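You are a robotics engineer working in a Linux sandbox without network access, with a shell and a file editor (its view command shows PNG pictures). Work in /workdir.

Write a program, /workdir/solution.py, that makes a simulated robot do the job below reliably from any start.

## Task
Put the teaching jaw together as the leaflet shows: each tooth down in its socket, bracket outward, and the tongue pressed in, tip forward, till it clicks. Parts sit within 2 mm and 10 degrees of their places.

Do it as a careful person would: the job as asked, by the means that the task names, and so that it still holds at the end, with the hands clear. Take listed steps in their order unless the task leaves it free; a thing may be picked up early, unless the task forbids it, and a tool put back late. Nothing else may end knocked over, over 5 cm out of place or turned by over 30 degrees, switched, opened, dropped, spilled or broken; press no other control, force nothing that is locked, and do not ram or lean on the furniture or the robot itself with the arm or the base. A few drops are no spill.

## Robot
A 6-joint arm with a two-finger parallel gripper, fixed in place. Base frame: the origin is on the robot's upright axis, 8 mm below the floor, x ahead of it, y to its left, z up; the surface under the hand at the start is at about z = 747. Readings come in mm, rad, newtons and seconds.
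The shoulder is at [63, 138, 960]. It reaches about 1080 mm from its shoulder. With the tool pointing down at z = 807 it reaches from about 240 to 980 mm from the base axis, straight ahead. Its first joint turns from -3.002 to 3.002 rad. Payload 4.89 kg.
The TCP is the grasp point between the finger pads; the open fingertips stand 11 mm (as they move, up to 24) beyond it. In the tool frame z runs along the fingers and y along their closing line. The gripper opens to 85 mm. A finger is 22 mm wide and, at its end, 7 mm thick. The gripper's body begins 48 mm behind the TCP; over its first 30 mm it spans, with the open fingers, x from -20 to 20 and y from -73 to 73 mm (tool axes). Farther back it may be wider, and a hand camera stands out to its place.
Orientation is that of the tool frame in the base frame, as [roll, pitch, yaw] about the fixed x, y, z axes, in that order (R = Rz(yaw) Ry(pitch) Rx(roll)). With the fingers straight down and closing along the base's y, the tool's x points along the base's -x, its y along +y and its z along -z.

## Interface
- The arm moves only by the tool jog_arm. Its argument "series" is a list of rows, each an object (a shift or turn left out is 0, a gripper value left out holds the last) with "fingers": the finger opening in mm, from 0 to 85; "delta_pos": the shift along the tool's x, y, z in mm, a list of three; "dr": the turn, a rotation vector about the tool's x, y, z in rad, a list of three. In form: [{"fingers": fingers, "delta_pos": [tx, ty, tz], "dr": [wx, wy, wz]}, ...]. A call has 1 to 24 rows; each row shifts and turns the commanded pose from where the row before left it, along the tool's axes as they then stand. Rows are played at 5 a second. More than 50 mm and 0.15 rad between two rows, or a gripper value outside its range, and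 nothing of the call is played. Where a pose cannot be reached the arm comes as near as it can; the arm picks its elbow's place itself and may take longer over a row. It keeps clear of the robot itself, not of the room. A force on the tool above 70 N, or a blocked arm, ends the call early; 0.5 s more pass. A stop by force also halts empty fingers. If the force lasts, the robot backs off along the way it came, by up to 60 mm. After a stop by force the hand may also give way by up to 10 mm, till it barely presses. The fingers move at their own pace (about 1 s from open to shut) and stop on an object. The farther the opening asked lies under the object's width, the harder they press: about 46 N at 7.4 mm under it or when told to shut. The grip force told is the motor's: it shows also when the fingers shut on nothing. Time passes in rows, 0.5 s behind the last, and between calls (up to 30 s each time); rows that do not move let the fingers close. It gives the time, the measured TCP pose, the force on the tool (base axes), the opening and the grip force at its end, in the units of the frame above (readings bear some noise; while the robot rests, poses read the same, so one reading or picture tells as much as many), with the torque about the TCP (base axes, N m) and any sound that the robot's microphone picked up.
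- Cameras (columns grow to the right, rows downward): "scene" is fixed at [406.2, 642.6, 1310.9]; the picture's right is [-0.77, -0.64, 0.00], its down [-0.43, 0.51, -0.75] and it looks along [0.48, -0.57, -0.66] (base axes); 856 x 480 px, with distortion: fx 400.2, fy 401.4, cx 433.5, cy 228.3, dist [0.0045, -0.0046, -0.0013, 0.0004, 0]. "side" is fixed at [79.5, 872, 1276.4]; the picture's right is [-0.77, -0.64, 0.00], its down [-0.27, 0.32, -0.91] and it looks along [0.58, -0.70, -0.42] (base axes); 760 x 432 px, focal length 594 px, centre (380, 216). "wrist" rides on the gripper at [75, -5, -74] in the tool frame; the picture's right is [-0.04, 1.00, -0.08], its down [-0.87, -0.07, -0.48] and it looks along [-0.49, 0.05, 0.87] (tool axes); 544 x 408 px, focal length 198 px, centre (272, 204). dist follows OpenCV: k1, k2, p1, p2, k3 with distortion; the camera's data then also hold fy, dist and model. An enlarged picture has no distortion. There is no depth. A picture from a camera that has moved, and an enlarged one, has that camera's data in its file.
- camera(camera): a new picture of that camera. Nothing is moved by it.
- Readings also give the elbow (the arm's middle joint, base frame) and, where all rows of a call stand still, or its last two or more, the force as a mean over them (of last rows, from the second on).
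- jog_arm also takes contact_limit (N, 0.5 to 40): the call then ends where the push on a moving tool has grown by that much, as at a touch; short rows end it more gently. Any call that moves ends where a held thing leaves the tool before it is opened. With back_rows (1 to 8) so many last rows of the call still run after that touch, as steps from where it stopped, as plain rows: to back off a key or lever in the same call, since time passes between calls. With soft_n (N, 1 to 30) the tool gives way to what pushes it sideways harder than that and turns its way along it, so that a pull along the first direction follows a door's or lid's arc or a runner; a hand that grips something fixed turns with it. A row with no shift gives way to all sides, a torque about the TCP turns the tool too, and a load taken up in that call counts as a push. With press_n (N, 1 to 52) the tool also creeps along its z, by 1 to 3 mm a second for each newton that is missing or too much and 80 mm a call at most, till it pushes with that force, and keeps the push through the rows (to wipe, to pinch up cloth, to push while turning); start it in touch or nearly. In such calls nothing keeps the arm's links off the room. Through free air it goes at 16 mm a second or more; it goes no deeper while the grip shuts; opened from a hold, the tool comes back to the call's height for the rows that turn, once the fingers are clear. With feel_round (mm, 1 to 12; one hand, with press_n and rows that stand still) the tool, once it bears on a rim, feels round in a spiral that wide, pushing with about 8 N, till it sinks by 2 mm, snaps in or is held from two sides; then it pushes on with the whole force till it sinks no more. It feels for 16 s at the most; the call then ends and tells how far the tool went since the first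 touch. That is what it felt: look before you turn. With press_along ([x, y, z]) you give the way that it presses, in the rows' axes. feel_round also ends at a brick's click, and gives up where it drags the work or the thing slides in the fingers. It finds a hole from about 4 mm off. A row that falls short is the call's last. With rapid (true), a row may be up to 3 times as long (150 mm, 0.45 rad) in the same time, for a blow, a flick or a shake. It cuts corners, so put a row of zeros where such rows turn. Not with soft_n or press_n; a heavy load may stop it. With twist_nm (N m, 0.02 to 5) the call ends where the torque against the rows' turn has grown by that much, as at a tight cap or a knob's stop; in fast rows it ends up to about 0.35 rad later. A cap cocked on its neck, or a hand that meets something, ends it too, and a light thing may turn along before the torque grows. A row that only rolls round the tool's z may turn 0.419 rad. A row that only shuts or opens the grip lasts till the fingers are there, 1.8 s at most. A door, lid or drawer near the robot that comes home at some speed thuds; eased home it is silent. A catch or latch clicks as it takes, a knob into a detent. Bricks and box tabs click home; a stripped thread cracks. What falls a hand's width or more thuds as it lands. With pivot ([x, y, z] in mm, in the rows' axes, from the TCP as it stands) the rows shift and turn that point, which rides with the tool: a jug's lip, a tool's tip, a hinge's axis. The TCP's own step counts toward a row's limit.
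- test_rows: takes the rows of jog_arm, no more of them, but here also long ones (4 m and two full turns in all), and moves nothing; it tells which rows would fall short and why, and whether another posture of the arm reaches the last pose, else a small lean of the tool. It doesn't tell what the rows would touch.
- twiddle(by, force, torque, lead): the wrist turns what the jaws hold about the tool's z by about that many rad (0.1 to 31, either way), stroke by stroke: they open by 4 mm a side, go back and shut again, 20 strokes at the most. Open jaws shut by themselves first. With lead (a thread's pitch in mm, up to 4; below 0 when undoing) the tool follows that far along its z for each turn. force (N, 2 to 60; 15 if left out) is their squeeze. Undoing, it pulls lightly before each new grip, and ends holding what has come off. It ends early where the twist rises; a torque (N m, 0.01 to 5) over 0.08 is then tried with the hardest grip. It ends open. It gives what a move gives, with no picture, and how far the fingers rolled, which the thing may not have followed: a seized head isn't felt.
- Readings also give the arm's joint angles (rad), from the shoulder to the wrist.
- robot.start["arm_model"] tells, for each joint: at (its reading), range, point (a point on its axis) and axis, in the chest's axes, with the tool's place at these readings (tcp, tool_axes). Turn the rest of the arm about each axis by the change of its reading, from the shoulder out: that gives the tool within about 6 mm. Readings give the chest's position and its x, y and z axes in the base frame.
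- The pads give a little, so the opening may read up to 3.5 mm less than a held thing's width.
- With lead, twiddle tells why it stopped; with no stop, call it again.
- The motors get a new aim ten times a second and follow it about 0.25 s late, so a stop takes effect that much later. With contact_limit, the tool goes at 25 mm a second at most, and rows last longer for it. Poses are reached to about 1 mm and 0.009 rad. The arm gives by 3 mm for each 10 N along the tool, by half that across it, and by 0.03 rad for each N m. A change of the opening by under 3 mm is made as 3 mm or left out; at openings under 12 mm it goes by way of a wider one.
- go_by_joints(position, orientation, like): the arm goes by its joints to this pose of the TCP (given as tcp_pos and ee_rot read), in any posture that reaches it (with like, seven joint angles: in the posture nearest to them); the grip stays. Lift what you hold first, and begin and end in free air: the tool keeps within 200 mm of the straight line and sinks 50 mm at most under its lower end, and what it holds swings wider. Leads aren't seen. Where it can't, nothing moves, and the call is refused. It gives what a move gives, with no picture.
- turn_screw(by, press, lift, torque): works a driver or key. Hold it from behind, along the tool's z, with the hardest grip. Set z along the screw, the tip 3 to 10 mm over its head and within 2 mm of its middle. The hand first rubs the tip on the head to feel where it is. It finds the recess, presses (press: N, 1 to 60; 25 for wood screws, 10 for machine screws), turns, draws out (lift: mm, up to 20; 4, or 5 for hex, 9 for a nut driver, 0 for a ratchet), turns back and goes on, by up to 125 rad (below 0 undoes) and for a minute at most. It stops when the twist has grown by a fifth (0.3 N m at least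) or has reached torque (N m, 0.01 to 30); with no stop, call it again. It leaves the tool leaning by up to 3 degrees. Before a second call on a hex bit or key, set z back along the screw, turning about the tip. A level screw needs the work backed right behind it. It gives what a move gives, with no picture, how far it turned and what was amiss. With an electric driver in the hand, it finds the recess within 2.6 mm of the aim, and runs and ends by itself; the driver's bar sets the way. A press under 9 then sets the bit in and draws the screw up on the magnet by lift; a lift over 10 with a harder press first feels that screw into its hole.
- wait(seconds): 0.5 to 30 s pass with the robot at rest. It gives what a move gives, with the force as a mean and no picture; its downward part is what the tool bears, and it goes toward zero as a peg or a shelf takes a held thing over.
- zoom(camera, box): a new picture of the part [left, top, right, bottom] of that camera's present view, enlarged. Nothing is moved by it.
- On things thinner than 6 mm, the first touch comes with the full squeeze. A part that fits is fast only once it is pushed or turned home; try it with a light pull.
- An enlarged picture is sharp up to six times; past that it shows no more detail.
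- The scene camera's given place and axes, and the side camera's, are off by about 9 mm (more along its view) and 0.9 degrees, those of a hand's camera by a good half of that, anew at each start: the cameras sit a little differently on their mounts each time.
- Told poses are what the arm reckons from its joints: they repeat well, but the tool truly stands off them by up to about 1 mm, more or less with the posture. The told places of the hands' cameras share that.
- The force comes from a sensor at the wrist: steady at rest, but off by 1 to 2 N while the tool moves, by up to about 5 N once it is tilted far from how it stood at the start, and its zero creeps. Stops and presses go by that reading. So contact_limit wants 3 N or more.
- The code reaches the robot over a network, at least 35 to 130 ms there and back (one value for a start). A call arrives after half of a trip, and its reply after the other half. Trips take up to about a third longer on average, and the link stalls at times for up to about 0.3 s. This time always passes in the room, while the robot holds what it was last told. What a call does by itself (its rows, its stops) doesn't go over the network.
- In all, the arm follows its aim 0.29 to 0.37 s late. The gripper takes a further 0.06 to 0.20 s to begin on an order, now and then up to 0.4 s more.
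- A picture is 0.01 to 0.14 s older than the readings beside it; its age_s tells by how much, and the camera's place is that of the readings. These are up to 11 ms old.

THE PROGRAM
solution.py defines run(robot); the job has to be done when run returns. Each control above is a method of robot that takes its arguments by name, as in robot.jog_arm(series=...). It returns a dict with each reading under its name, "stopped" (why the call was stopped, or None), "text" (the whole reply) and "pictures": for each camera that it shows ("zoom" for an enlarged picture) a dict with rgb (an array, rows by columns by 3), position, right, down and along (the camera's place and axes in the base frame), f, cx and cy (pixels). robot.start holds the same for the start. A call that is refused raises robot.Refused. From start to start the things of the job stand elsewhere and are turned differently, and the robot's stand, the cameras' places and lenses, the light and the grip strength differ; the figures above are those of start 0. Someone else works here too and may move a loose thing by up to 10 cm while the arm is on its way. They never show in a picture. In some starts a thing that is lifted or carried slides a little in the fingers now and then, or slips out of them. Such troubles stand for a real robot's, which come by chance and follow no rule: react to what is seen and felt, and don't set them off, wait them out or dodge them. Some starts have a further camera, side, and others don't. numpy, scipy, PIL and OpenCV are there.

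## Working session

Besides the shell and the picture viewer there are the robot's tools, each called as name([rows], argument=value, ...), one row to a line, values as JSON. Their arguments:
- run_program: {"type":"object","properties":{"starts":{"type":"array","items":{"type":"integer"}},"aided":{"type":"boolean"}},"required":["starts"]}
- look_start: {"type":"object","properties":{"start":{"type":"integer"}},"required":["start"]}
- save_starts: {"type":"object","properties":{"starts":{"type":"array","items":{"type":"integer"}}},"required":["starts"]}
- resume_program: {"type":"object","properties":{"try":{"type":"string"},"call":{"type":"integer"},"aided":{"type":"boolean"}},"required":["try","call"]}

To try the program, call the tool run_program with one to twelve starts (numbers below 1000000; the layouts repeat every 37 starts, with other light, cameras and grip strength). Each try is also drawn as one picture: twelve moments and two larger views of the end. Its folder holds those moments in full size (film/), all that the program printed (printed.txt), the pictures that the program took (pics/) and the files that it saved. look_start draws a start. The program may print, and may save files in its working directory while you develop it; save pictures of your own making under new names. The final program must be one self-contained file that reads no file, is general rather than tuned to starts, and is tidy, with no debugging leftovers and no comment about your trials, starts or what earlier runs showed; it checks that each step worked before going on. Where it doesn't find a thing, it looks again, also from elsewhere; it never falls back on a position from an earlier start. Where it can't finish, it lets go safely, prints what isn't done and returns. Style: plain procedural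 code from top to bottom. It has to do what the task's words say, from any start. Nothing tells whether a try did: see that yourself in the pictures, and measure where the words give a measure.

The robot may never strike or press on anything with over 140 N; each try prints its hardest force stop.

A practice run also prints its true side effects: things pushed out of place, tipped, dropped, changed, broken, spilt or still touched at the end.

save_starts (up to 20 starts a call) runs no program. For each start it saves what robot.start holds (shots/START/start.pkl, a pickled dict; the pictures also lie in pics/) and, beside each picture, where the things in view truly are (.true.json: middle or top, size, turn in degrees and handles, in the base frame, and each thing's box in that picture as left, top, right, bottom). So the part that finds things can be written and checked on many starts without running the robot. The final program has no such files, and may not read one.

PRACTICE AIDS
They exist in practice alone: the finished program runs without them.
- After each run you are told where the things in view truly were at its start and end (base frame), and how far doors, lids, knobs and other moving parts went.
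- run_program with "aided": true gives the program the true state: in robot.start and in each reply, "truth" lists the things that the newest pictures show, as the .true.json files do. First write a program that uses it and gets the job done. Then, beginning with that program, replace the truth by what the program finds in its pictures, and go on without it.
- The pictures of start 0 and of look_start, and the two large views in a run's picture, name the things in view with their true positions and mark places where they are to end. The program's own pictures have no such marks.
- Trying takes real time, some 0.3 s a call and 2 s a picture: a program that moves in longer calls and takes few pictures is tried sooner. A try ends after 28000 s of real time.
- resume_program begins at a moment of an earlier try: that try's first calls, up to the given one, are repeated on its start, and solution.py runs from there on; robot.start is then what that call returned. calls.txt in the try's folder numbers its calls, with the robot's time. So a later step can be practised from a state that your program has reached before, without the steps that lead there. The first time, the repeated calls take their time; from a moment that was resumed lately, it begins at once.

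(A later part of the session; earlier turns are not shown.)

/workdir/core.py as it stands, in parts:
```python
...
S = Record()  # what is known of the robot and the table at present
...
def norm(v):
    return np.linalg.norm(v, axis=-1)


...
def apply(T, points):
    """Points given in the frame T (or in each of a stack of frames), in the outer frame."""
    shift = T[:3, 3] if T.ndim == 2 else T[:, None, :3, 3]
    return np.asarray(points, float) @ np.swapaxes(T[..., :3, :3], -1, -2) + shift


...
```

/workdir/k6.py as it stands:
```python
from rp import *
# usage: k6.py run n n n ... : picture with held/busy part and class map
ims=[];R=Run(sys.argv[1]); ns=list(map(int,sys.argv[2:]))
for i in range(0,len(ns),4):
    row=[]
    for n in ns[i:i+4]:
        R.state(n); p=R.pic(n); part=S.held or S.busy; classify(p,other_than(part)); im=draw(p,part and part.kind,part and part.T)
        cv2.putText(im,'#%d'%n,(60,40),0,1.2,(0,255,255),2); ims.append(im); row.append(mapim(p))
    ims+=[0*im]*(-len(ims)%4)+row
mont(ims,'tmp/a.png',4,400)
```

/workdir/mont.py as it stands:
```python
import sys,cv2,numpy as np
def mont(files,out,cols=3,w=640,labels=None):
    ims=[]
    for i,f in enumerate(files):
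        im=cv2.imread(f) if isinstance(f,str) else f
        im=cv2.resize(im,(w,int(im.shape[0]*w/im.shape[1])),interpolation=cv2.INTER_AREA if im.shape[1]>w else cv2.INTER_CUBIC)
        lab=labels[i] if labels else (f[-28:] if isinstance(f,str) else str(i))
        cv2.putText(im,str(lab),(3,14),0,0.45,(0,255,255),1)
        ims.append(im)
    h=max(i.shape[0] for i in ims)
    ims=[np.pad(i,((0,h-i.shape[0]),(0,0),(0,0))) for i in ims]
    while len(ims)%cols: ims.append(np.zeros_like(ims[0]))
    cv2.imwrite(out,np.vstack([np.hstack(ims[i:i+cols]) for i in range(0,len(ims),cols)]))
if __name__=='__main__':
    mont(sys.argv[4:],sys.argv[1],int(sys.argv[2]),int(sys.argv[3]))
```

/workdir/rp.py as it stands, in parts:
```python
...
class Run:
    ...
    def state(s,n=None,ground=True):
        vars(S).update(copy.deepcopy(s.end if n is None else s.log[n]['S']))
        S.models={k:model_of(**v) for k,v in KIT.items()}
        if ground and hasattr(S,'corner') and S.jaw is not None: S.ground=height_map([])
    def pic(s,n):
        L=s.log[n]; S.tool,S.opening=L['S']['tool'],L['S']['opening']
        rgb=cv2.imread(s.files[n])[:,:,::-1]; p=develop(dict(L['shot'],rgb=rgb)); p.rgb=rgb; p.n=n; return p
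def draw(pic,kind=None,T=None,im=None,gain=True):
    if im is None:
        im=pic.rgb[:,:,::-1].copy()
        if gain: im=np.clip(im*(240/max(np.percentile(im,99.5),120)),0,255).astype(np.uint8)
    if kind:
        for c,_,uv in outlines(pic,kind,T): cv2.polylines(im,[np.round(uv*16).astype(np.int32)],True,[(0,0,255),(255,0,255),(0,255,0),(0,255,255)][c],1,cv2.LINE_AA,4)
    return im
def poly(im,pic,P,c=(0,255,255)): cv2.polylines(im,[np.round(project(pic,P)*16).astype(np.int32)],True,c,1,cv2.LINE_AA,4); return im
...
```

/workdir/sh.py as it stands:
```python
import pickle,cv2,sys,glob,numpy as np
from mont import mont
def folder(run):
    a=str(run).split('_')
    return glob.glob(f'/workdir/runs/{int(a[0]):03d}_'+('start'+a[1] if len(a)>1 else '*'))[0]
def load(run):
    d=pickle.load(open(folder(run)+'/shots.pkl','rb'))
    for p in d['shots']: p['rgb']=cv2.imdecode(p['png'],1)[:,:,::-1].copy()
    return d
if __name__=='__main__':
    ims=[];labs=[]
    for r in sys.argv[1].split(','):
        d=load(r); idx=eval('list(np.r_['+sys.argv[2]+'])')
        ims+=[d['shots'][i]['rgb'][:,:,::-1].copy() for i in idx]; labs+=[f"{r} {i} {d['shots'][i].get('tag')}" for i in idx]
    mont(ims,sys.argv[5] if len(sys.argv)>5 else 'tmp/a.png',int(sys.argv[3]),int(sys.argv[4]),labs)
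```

View /workdir/tmp/a.png

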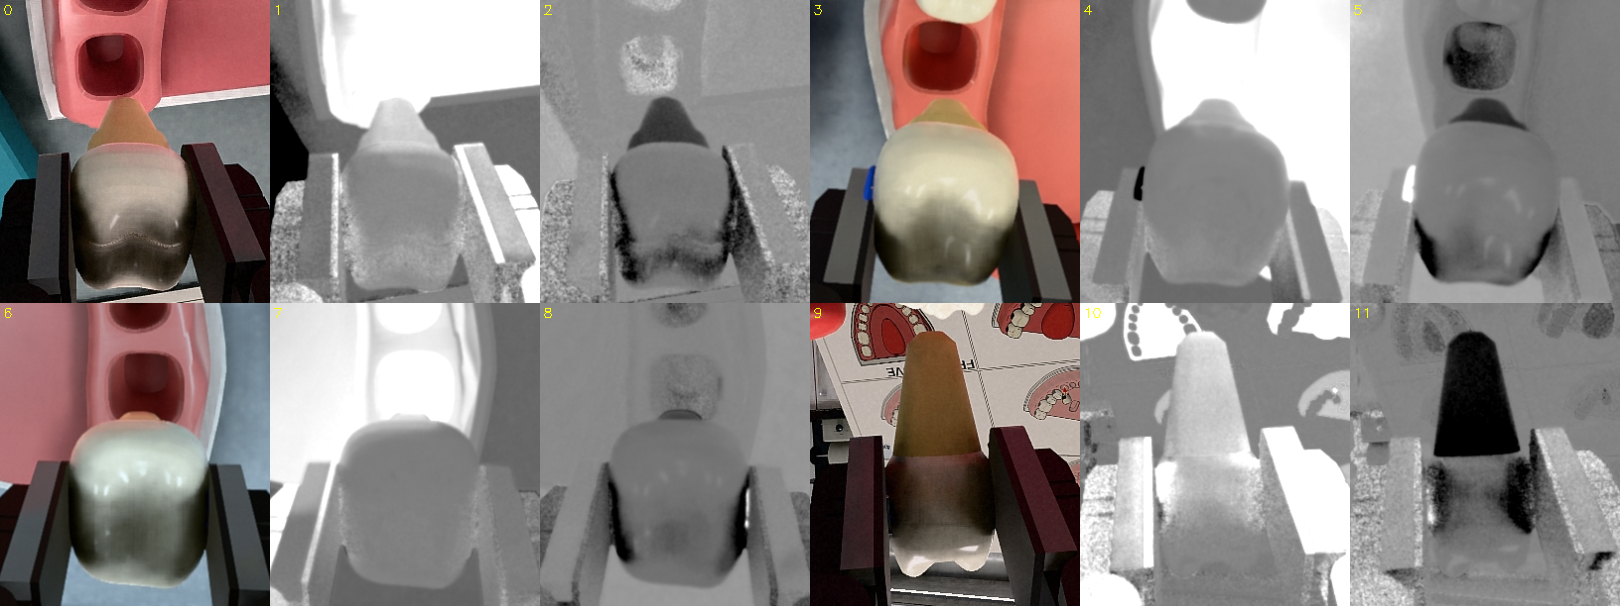

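```bash
cd /workdir && cat runs/017_start0/dlog.txt | sed -n '/c508/,$p' | grep -v "^survey\|lay_down c.*done" | sed 's/| now.*open/open/' | cut -c1-170 | head -70; sed -n '/c159 #68 the/,$p' runs/017_start21/dlog.txt | head -14 | cut -c1-150; sed -n 160,168p runs/017_start21/calls.txt | cut -c1-200
```

```text
best_grasp c508 #178 incisor [579.2 385.2 755.1] tilt 83: cost 3.4 lean 54 w 20.3 +14 y[0.1 1.  0.2] z[ 0.5  0.1 -0.9] at [-4.2  0.2  4.6] 1.4s
glance c511 #178  0.77 [-0.1 -0.1  0. ] 0deg | was  d[-0.3  0.7  0.6] tilt 82/83  open 33.9 0.0s
glance c520 #180 held 0.34 [-0.7 -0.1  0.1] 0deg | was  d[-0.1  0.7  0.1] tilt 0/0 yaw 0 open 18.3 0.0s
  ! insert c516 #179 a incisor has turned in the fingers
  ident #182 [506.3 198.1 755.4] incisor 0.84  d[ 0.1  0.5 -0.4] tilt 82/83  0.1s
best_grasp c557 #195 incisor [723.8 584.9 755. ] tilt 83: cost 8.7 lean 0 w 20.2 +14 y[-0.1 -1.  -0.2] z[ 1.  -0.  -0.1] at [ 5.8 -1.8 11.9] 1.7s
glance c559 #195  0.77 [-0.1  0.3  0. ] 0deg | was  d[0.4 0.  0.5] tilt 82/83  open 33.9 0.0s
insert c564 #196 seat None lean 12 rel False 0.4s
  ident #198 [537.2 306.9 755.8] incisor 0.85  d[-0.7 -0.3  0.6] tilt 82/83  0.1s
best_grasp c580 #201 incisor [534.3  74.3 755.4] tilt 83: cost 3.3 lean 54 w 20.2 +14 y[0.1 1.  0.2] z[ 0.5  0.1 -0.9] at [-3.   0.1  4.4] 1.5s
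glance c581 #201  0.76 [ 0.  -0.3  0. ] 0deg | was  d[-0.5  0.9 -0.1] tilt 82/83  open 34.5 0.0s
glance c589 #203 held 0.33 [-0.8 -0.  -0.3] 0deg | was  d[0.1 0.3 0.8] tilt 0/1 yaw 0 open 18.3 0.0s
  ! insert c586 #202 a incisor has turned in the fingers
  ident #205 [454.1 281.4 755.7] incisor 0.84  d[ 0.4  0.3 -0.3] tilt 83/83  0.1s
best_grasp c622 #216 incisor [506.9 198.2 755.2] tilt 83: cost 3.3 lean 54 w 20.3 +14 y[0.1 1.  0.2] z[ 0.5  0.1 -0.9] at [-3.   0.1  4.4] 1.6s
glance c624 #216  0.75 [0.1 0.1 0. ] 0deg | was  d[ 0.1  0.5 -0.4] tilt 82/83  open 34.8 0.0s
glance c632 #218 held 0.34 [-0.9 -0.2  0.3] 1deg | was  d[ 0.2  0.  -0.1] tilt 0/0 yaw 0 open 18.3 0.0s
  ! insert c629 #217 a incisor has turned in the fingers
  ident #220 [524.3 161.  755.2] incisor 0.84  d[-0.6  0.  -0.8] tilt 82/83  0.1s
best_grasp c669 #233 incisor [537.4 307.2 755.1] tilt 83: cost 3.6 lean 44 w 20.2 +14 y[0.1 1.  0.2] z[ 0.6  0.1 -0.8] at [-3.  -0.1  5.3] 1.5s
glance c670 #233  0.80 [ 0.3 -0.2  0. ] 0deg | was  d[-0.7 -0.3  0.6] tilt 82/83  open 33.9 0.0s
glance c678 #235 held 0.35 [-0.6 -0.3 -0.1] 2deg | was  d[-0.2 -0.2  0.3] tilt 0/1 yaw 0 open 18.0 0.0s
insert c675 #234 seat 2 lean 38 rel [-0.3  0.   5.5] 1deg 0.5s
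inspect c684 #236 miss 0.8 score 0.82 [ 0.7  0.3 -0.2] 3deg | seen  d[0.3 0.7 0.3] tilt 3/0 yaw 0 | seat  d[-1.   0.1  0.5] tilt 0/0 yaw 0 0.1s
best_grasp c688 #238 incisor [455.2 280.8 755.1] tilt 83: cost 3.3 lean 54 w 20.3 +14 y[0.1 1.  0.2] z[ 0.5  0.1 -0.9] at [-3.   0.1  4.4] 1.4s
glance c690 #238  0.77 [-0.2  0.5  0. ] 0deg | was  d[ 0.4  0.3 -0.3] tilt 83/83  open 34.5 0.0s
lower c691 #239 short 1.3 F[ 5.3  3.4 -2.8] 0.0s
lower c692 #239 short -1.3 F[ 5.3  3.3 -2.9] 0.0s
  ! insert c695 #239 stopped in row 10: the held thing left the tool; the commanded pose is now the measured one
  ident #247 [594.7 239.5 758.8] incisor 0.68  d[ 0.6 -0.5 -0.3] tilt 82/83  0.4s
best_grasp c720 #250 incisor [524.  160.7 754.7] tilt 83: cost 3.3 lean 54 w 20.3 +14 y[0.1 1.  0.2] z[ 0.5  0.1 -0.9] at [-3.   0.1  4.4] 1.3s
glance c721 #250  0.77 [0.3 0.1 0. ] 0deg | was  d[-0.6  0.  -0.8] tilt 82/83  open 34.5 0.0s
glance c729 #252 held 0.35 [-0.8 -0.1  0.1] 1deg | was  d[ 0.1 -0.6 -0.5] tilt 0/1 yaw 0 open 18.3 0.0s
  ! insert c726 #251 a incisor has turned in the fingers
  ident #254 [495.8 225.3 755.4] incisor 0.84  d[-0.5 -0.  -0.5] tilt 82/83  0.1s
best_grasp c761 #265 incisor [597.7 253.2 755.2] tilt 83: cost 15.4 lean 0 w 56.2 +14 y[ 0.1 -0.   1. ] z[ 1.  -0.1 -0.1] at [ 4.  -0.4  0.9] 1.2s
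glance c762 #265  0.75 [-0.2  0.1  0. ] 1deg | was  d[ 0.6 -0.5 -0.3] tilt 82/83  open 70.5 0.0s
  ! pick c761 #265 stopped in row 4: the held thing left the tool; the commanded pose is now the measured one
  ident #276 [592.6 232.2 759.4] incisor 0.69  d[ 0.6  0.2 -0.4] tilt 82/83  0.4s
best_grasp c795 #279 incisor [496.  225.5 755. ] tilt 83: cost 3.3 lean 54 w 20.3 +14 y[0.1 1.  0.2] z[ 0.5  0.1 -0.9] at [-3.   0.1  4.4] 1.3s
glance c796 #279  0.77 [ 0.1 -0.1  0. ] 0deg | was  d[-0.5 -0.  -0.5] tilt 82/83  open 33.9 0.0s
glance c804 #281 held 0.35 [-0.8 -0.  -0.2] 1deg | was  d[-0.7  0.4  0.5] tilt 0/1 yaw 0 open 18.3 0.0s
  ! insert c801 #280 a incisor has turned in the fingers
  ident #283 [495.6 240.9 756. ] incisor 0.85  d[-0.4 -0.3 -0.5] tilt 82/83  0.1s
best_grasp c841 #296 incisor [596.  246.9 755.2] tilt 83: cost 16.9 lean 0 w 56.2 +14 y[-0.1  0.  -1. ] z[ 1.  -0.1 -0.1] at [4.1 2.7 0.9] 1.1s
glance c843 #296  0.72 [-0.   0.1  0. ] 1deg | was  d[ 0.6  0.2 -0.4] tilt 82/83  open 70.8 0.0s
  ! pick c841 #296 stopped in row 5: the held thing left the tool; the commanded pose is now the measured one
  ident #305 [586.8 220.1 758.2] incisor 0.68  d[ 0.1 -0.7 -0.7] tilt 83/83  0.4s
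best_grasp c872 #308 incisor [495.  241.2 755. ] tilt 83: cost 3.3 lean 54 w 20.2 +14 y[0.1 1.  0.2] z[ 0.5  0.1 -0.9] at [-3.   0.1  4.4] 1.3s
glance c873 #308  0.76 [0.1 0.  0. ] 0deg | was  d[-0.4 -0.3 -0.5] tilt 82/83  open 34.5 0.0s
glance c881 #310 held 0.33 [-0.8  0.  -0.4] 4deg | was  d[-0.9  0.7  1.1] tilt 0/4 yaw -1 open 18.0 0.0s
  ! insert c878 #309 a incisor has turned in the fingers
  ident #312 [495.3 240.8 755.8] incisor 0.85  d[-0.7 -0.2 -0.3] tilt 82/83  0.1s
best_grasp c914 #323 incisor [595.1 238.9 754.7] tilt 83: cost 16.6 lean 0 w 55.3 +14 y[0.1 0.2 1. ] z[ 1.  -0.  -0.1] at [4.1 0.8 0.4] 1.0s
glance c915 #323  0.74 [ 0.1 -0.1  0. ] 0deg | was  d[ 0.1 -0.7 -0.7] tilt 83/83  open 69.6 0.0s
  ! pick c914 #323 stopped in row 5: the held thing left the tool; the commanded pose is now the measured one
  ident #334 [585.4 220.8 758.9] incisor 0.68  d[ 0.6  0.1 -0.6] tilt 81/83  2.2s
best_grasp c948 #337 incisor [494.5 241.1 755.3] tilt 83: cost 3.3 lean 54 w 20.2 +14 y[0.1 1.  0.2] z[ 0.5  0.1 -0.9] at [-3.1  0.1  4.4] 1.3s
glance c949 #337  0.77 [0.3 0.1 0. ] 1deg | was  d[-0.7 -0.2 -0.3] tilt 82/83  open 33.9 0.0s
glance c957 #339 held 0.35 [-0.6 -0.3  0.5] 0deg | was  d[-0.1  0.4 -0.6] tilt 0/1 yaw 0 open 18.3 0.0s
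  ! insert c954 #338 a incisor has turned in the fingers
  ident #341 [505.8 275.5 756. ] incisor 0.86  d[-1.  -0.3  0.3] tilt 83/83  0.1s
best_grasp c990 #352 incisor [594.3 233.4 755.1] tilt 82: cost 18.8 lean 54 w 55.9 +14 y[-0.1  0.  -1. ] z[ 0.5 -0.8 -0.1] at [-4.1 -5.1  1.8] 1.1s
glance c991 #352  0.76 [ 0.2 -0.2  0. ] 1deg | was  d[ 0.6  0.1 -0.6] tilt 81/83  open 69.9 0.0s
  ! pick c990 #352 the fingers missed a incisor
  ident #361 [590.7 213.5 759.3] incisor 0.68  d[ 0.4 -0.4 -0.6] tilt 82/83  2.6s
best_grasp c1020 #364 incisor [505.5 275.2 754.8] tilt 83: cost 3.3 lean 54 w 20.3 +14 y[0.1 1.  0.2] z[ 0.5  0.1 -0.9] at [-2.9  0.1  4.4] 1.6s
glance c1021 #364  0.77 [ 0.1 -0.   0. ] 0deg | was  d[-1.  -0.3  0.3] tilt 83/83  open 33.9 0.0s
glance c1029 #366 held 0.34 [-0.6  0.1 -0.5] 0deg | was  d[-0.5 -0.3  0.2] tilt 0/0 yaw 0 open 18.3 0.0s
  ! insert c1026 #365 a incisor has turned in the fingers
  ! pick c159 #68 the fingers missed a large molar
  ident #79 [498.3 344.8 758.7] None 2.4s
  ident #82 [928.5 455.6 759.2] None 2.6s
survey c175 #73 lack [0, 1, 0, 0, 0, 0] racks 2 7.0s
  ident #91 [495.8 349.8 760.3] None 2.3s
survey c200 #85 lack [0, 1, 0, 0, 0, 0] racks 2 4.2s
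  ident #100 [494.6 345.  760.3] None 0.0s
  ident #103 [930.3 456.7 759.8] premolar 0.58  d[188.6 -58.9 -23.9] tilt 75/0 yaw 74 2.4s
survey c218 #94 lack [0, 1, 0, 0, 0, 0] racks 2 4.6s
best_grasp c243 #106 large molar [738.7  36.3 794.4] tilt 2: cost 0.6 lean 0 w 32.1 +14 y[-0.  1.  0.] z[ 0.  0. -1.] at [ 7.3 -0.7  2.6] 1.4s
glance c245 #106  0.93 [-0.4  0.4  0.1] 2deg | was  d[ 1.5  0.3 -1.3] tilt 1/0 yaw 1 | now  d[ 1.1  0.7 -1.3] tilt 2/0 yaw 0 | open 46.4 0.0s
glance c253 #108 held 0.62 [ 0.2  0.8 -0.3] 3deg | was  d[-0.2 -0.1 -1.5] tilt 0/4 yaw 3 | now  d[-0.2  0.4 -1.8] tilt 2/4 yaw 1 | open 30.4 0.0s
insert c250 #107 seat 11 lean 1 rel [-0.1  0.7  4.3] 0deg 0.4s
inspect c259 #109 miss 0.3 score 0.86 [ 0.   0.2 -0.2] 2deg | seen  d[ 0.3  1.  -0.3] tilt 1/2 yaw 0 | seat  d[ 0.3  1.1 -0.1] tilt 0/2 yaw 0 0.1s
160 306.6 s jog_arm
161 306.7 s zoom
162 308.4 s jog_arm
163 310.9 s jog_arm
164 312.2 s jog_arm
165 314.6 s jog_arm
166 316.1 s wait
167 317.4 s jog_arm
168 320.1 s jog_arm
```

```bash
cd /workdir && python3 k6.py 17_21 68 79 80 81 91 92 103 104 && cp tmp/a.png tmp/b.png && python3 k6.py 17_0 247 248 249 265;  grep -A4 "w 5[0-9]" runs/017_start12/dlog.txt | cut -c1-170; grep -B3 "left the" runs/017_start12/dlog.txt | cut -c1-170
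```

```text
best_grasp c417 #159 premolar [797.9  90.  750.8] tilt 80: cost 12.8 lean 0 w 53.2 +14 y[ 0.2 -0.2  1. ] z[ 1.   0.1 -0.2] at [ 6.4  2.5 -0.6] 1.3s
glance c419 #159  0.83 [-0.1 -0.1  0. ] 1deg | was  d[-0.4 -0.2  0.8] tilt 80/80  | now  d[-0.4 -0.1  1. ] tilt 80/80  | open 68.0 0.0s
insert c424 #160 seat None lean 12 rel False 0.5s
  ident #162 [526.4 336.4 751.5] premolar 0.87  d[ 1.  -0.3  0.3] tilt 80/80  0.1s
lay_down c426 #161 done 0.8s
survey c306 #119 lack [0, 0, 0, 0, 0, 0] racks 2 1.7s
best_grasp c318 #125 large molar [579.  273.1 756.8] tilt 77: cost 2.1 lean 44 w 33.2 +14 y[ 0. -1. -0.] z[-0.6 -0.  -0.8] at [-4.4 -1.   5.4] 2.0s
glance c320 #125  0.78 [ 0.  -0.2  0. ] 1deg | was  d[-0.6 -0.7  0.1] tilt 77/76  | now  d[-0.5 -0.8 -0. ] tilt 76/76  | open 47.2 0.0s
  ! insert c325 #126 stopped in row 7: the held thing left the tool; the commanded pose is now the measured one
```

View /workdir/tmp/b.png

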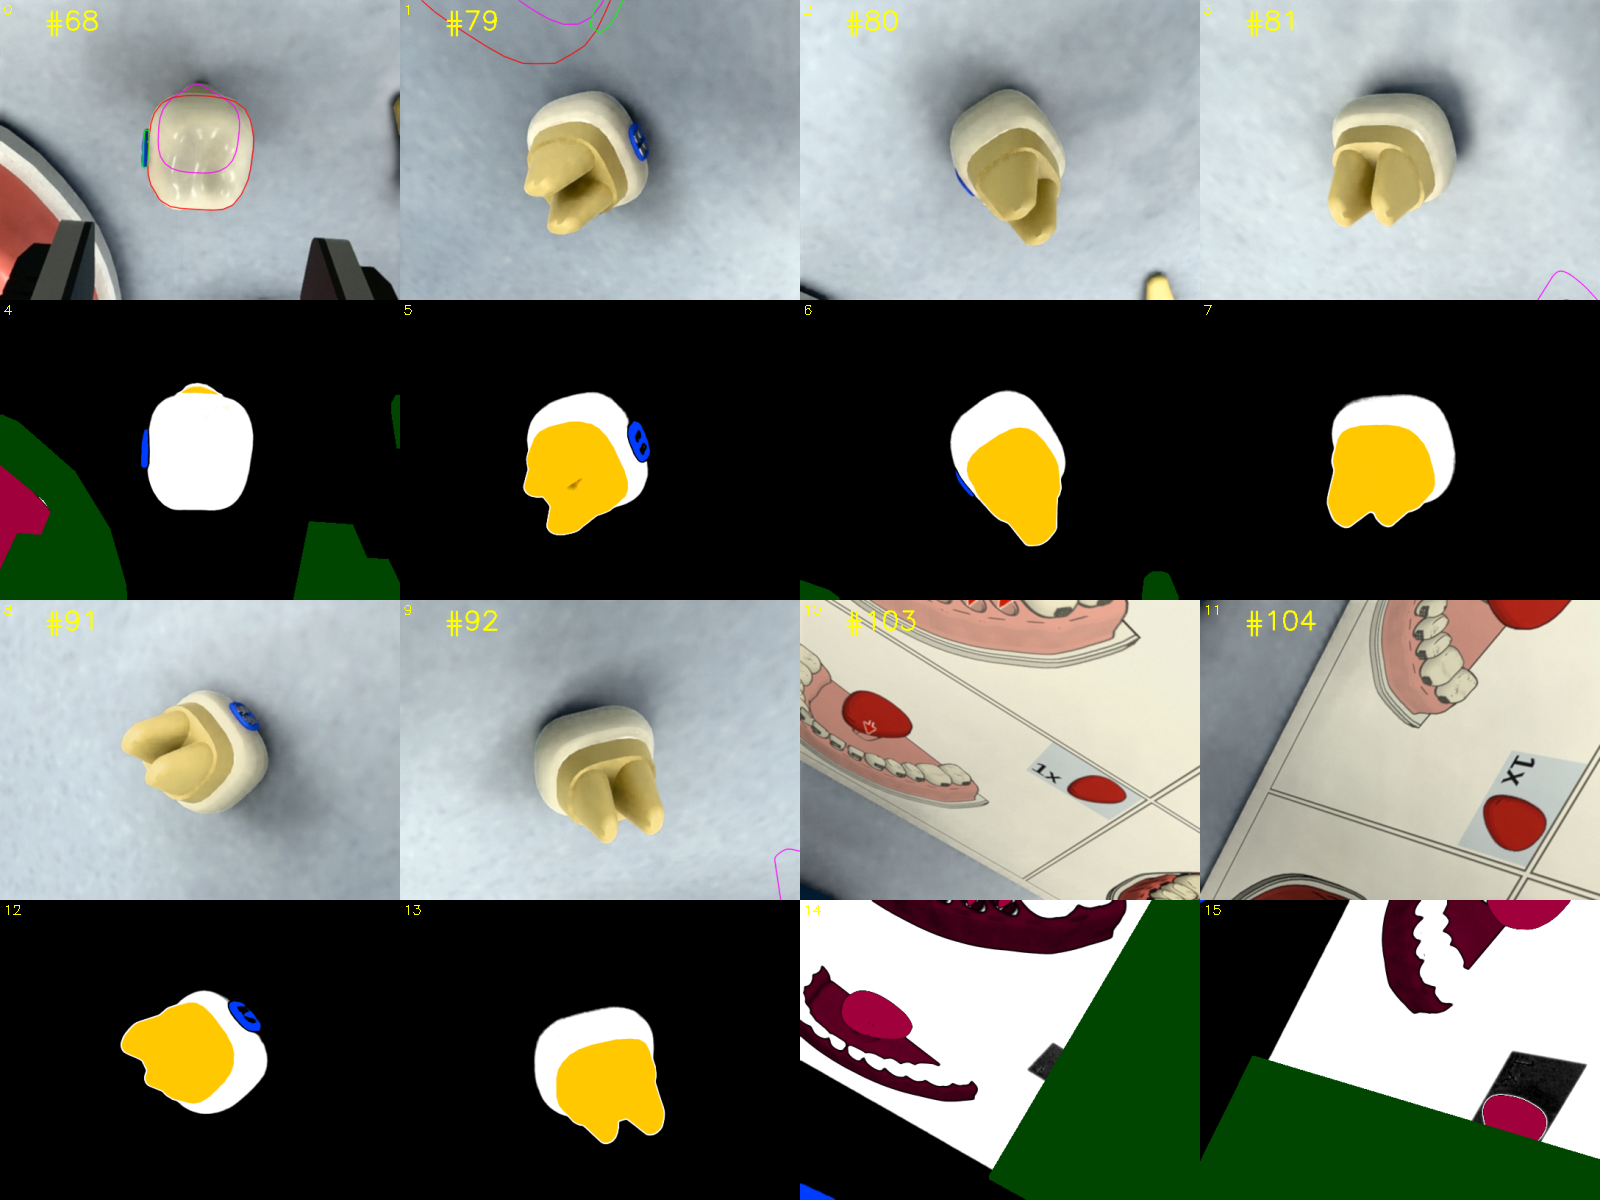

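View /workdir/tmp/a.png

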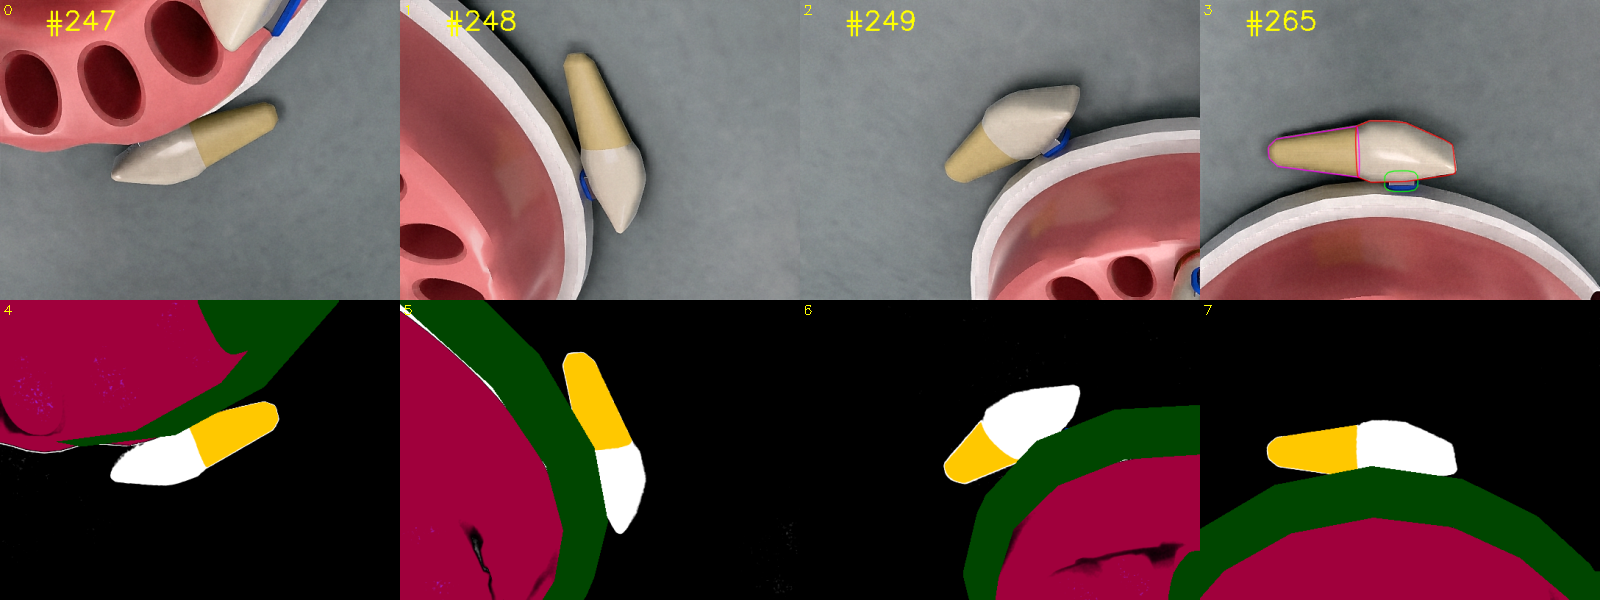

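```bash
cd /workdir && cat > k4.py <<'E'
from rp import *
ims=[]
for r in ('17_0','17_12','17_21'):
    R=Run(r); f0=R.log[20]['S']['leaflet'].fit; last=f0
    for n,L in enumerate(R.log):
        l=L['S']['leaflet']
        if l is None: continue
        if norm(l.fit-last)>12:
            print(r,n,l.fit,f0,R.log[n-1]['who'][-4:-2])
            if len(ims)<6 and norm(l.fit-f0)>20 and n>3:
                R.state(n); p=R.pic(n-1); im=draw(p); poly(im,p,apply(S.leaflet.T,np.array([[0,-.5,0],[0,.5,0],[0,.5,1],[0,-.5,1]])*[1,*S.leaflet.size]),(0,0,255)); ims.append(im)
        last=l.fit
mont(ims,'tmp/a.png',3,520)
E
python3 k4.py | head -30
```

```text
17_0 108 [922.09 141.15  -9.68 197.15] [917.92 130.33  -8.4  206.59] ['take_stock', 'find_jaw']
17_0 240 [920.67 138.01  -9.13 199.33] [917.92 130.33  -8.4  206.59] ['take_stock', 'find_jaw']
17_0 247 [916.73 129.73  -9.14 207.71] [917.92 130.33  -8.4  206.59] ['g', 'survey']
17_0 345 [922.   140.85  -9.49 197.14] [917.92 130.33  -8.4  206.59] ['take_stock', 'find_jaw']
17_0 352 [918.05 127.84  -8.08 211.24] [917.92 130.33  -8.4  206.59] ['g', 'survey']
17_21 1 [908.94 373.02   4.48 198.07] [899.16 362.91   6.84 200.63] ['take_stock', 'find_jaw']
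17_21 7 [899.96 363.65   8.65 195.07] [899.16 362.91   6.84 200.63] ['take_stock', 'find_jaw']
17_21 72 [904.71 237.47   6.82 197.55] [899.16 362.91   6.84 200.63] ['take_stock', 'find_jaw']
17_21 112 [902.68 361.16   6.56 195.74] [899.16 362.91   6.84 200.63] ['take_stock', 'find_jaw']
```

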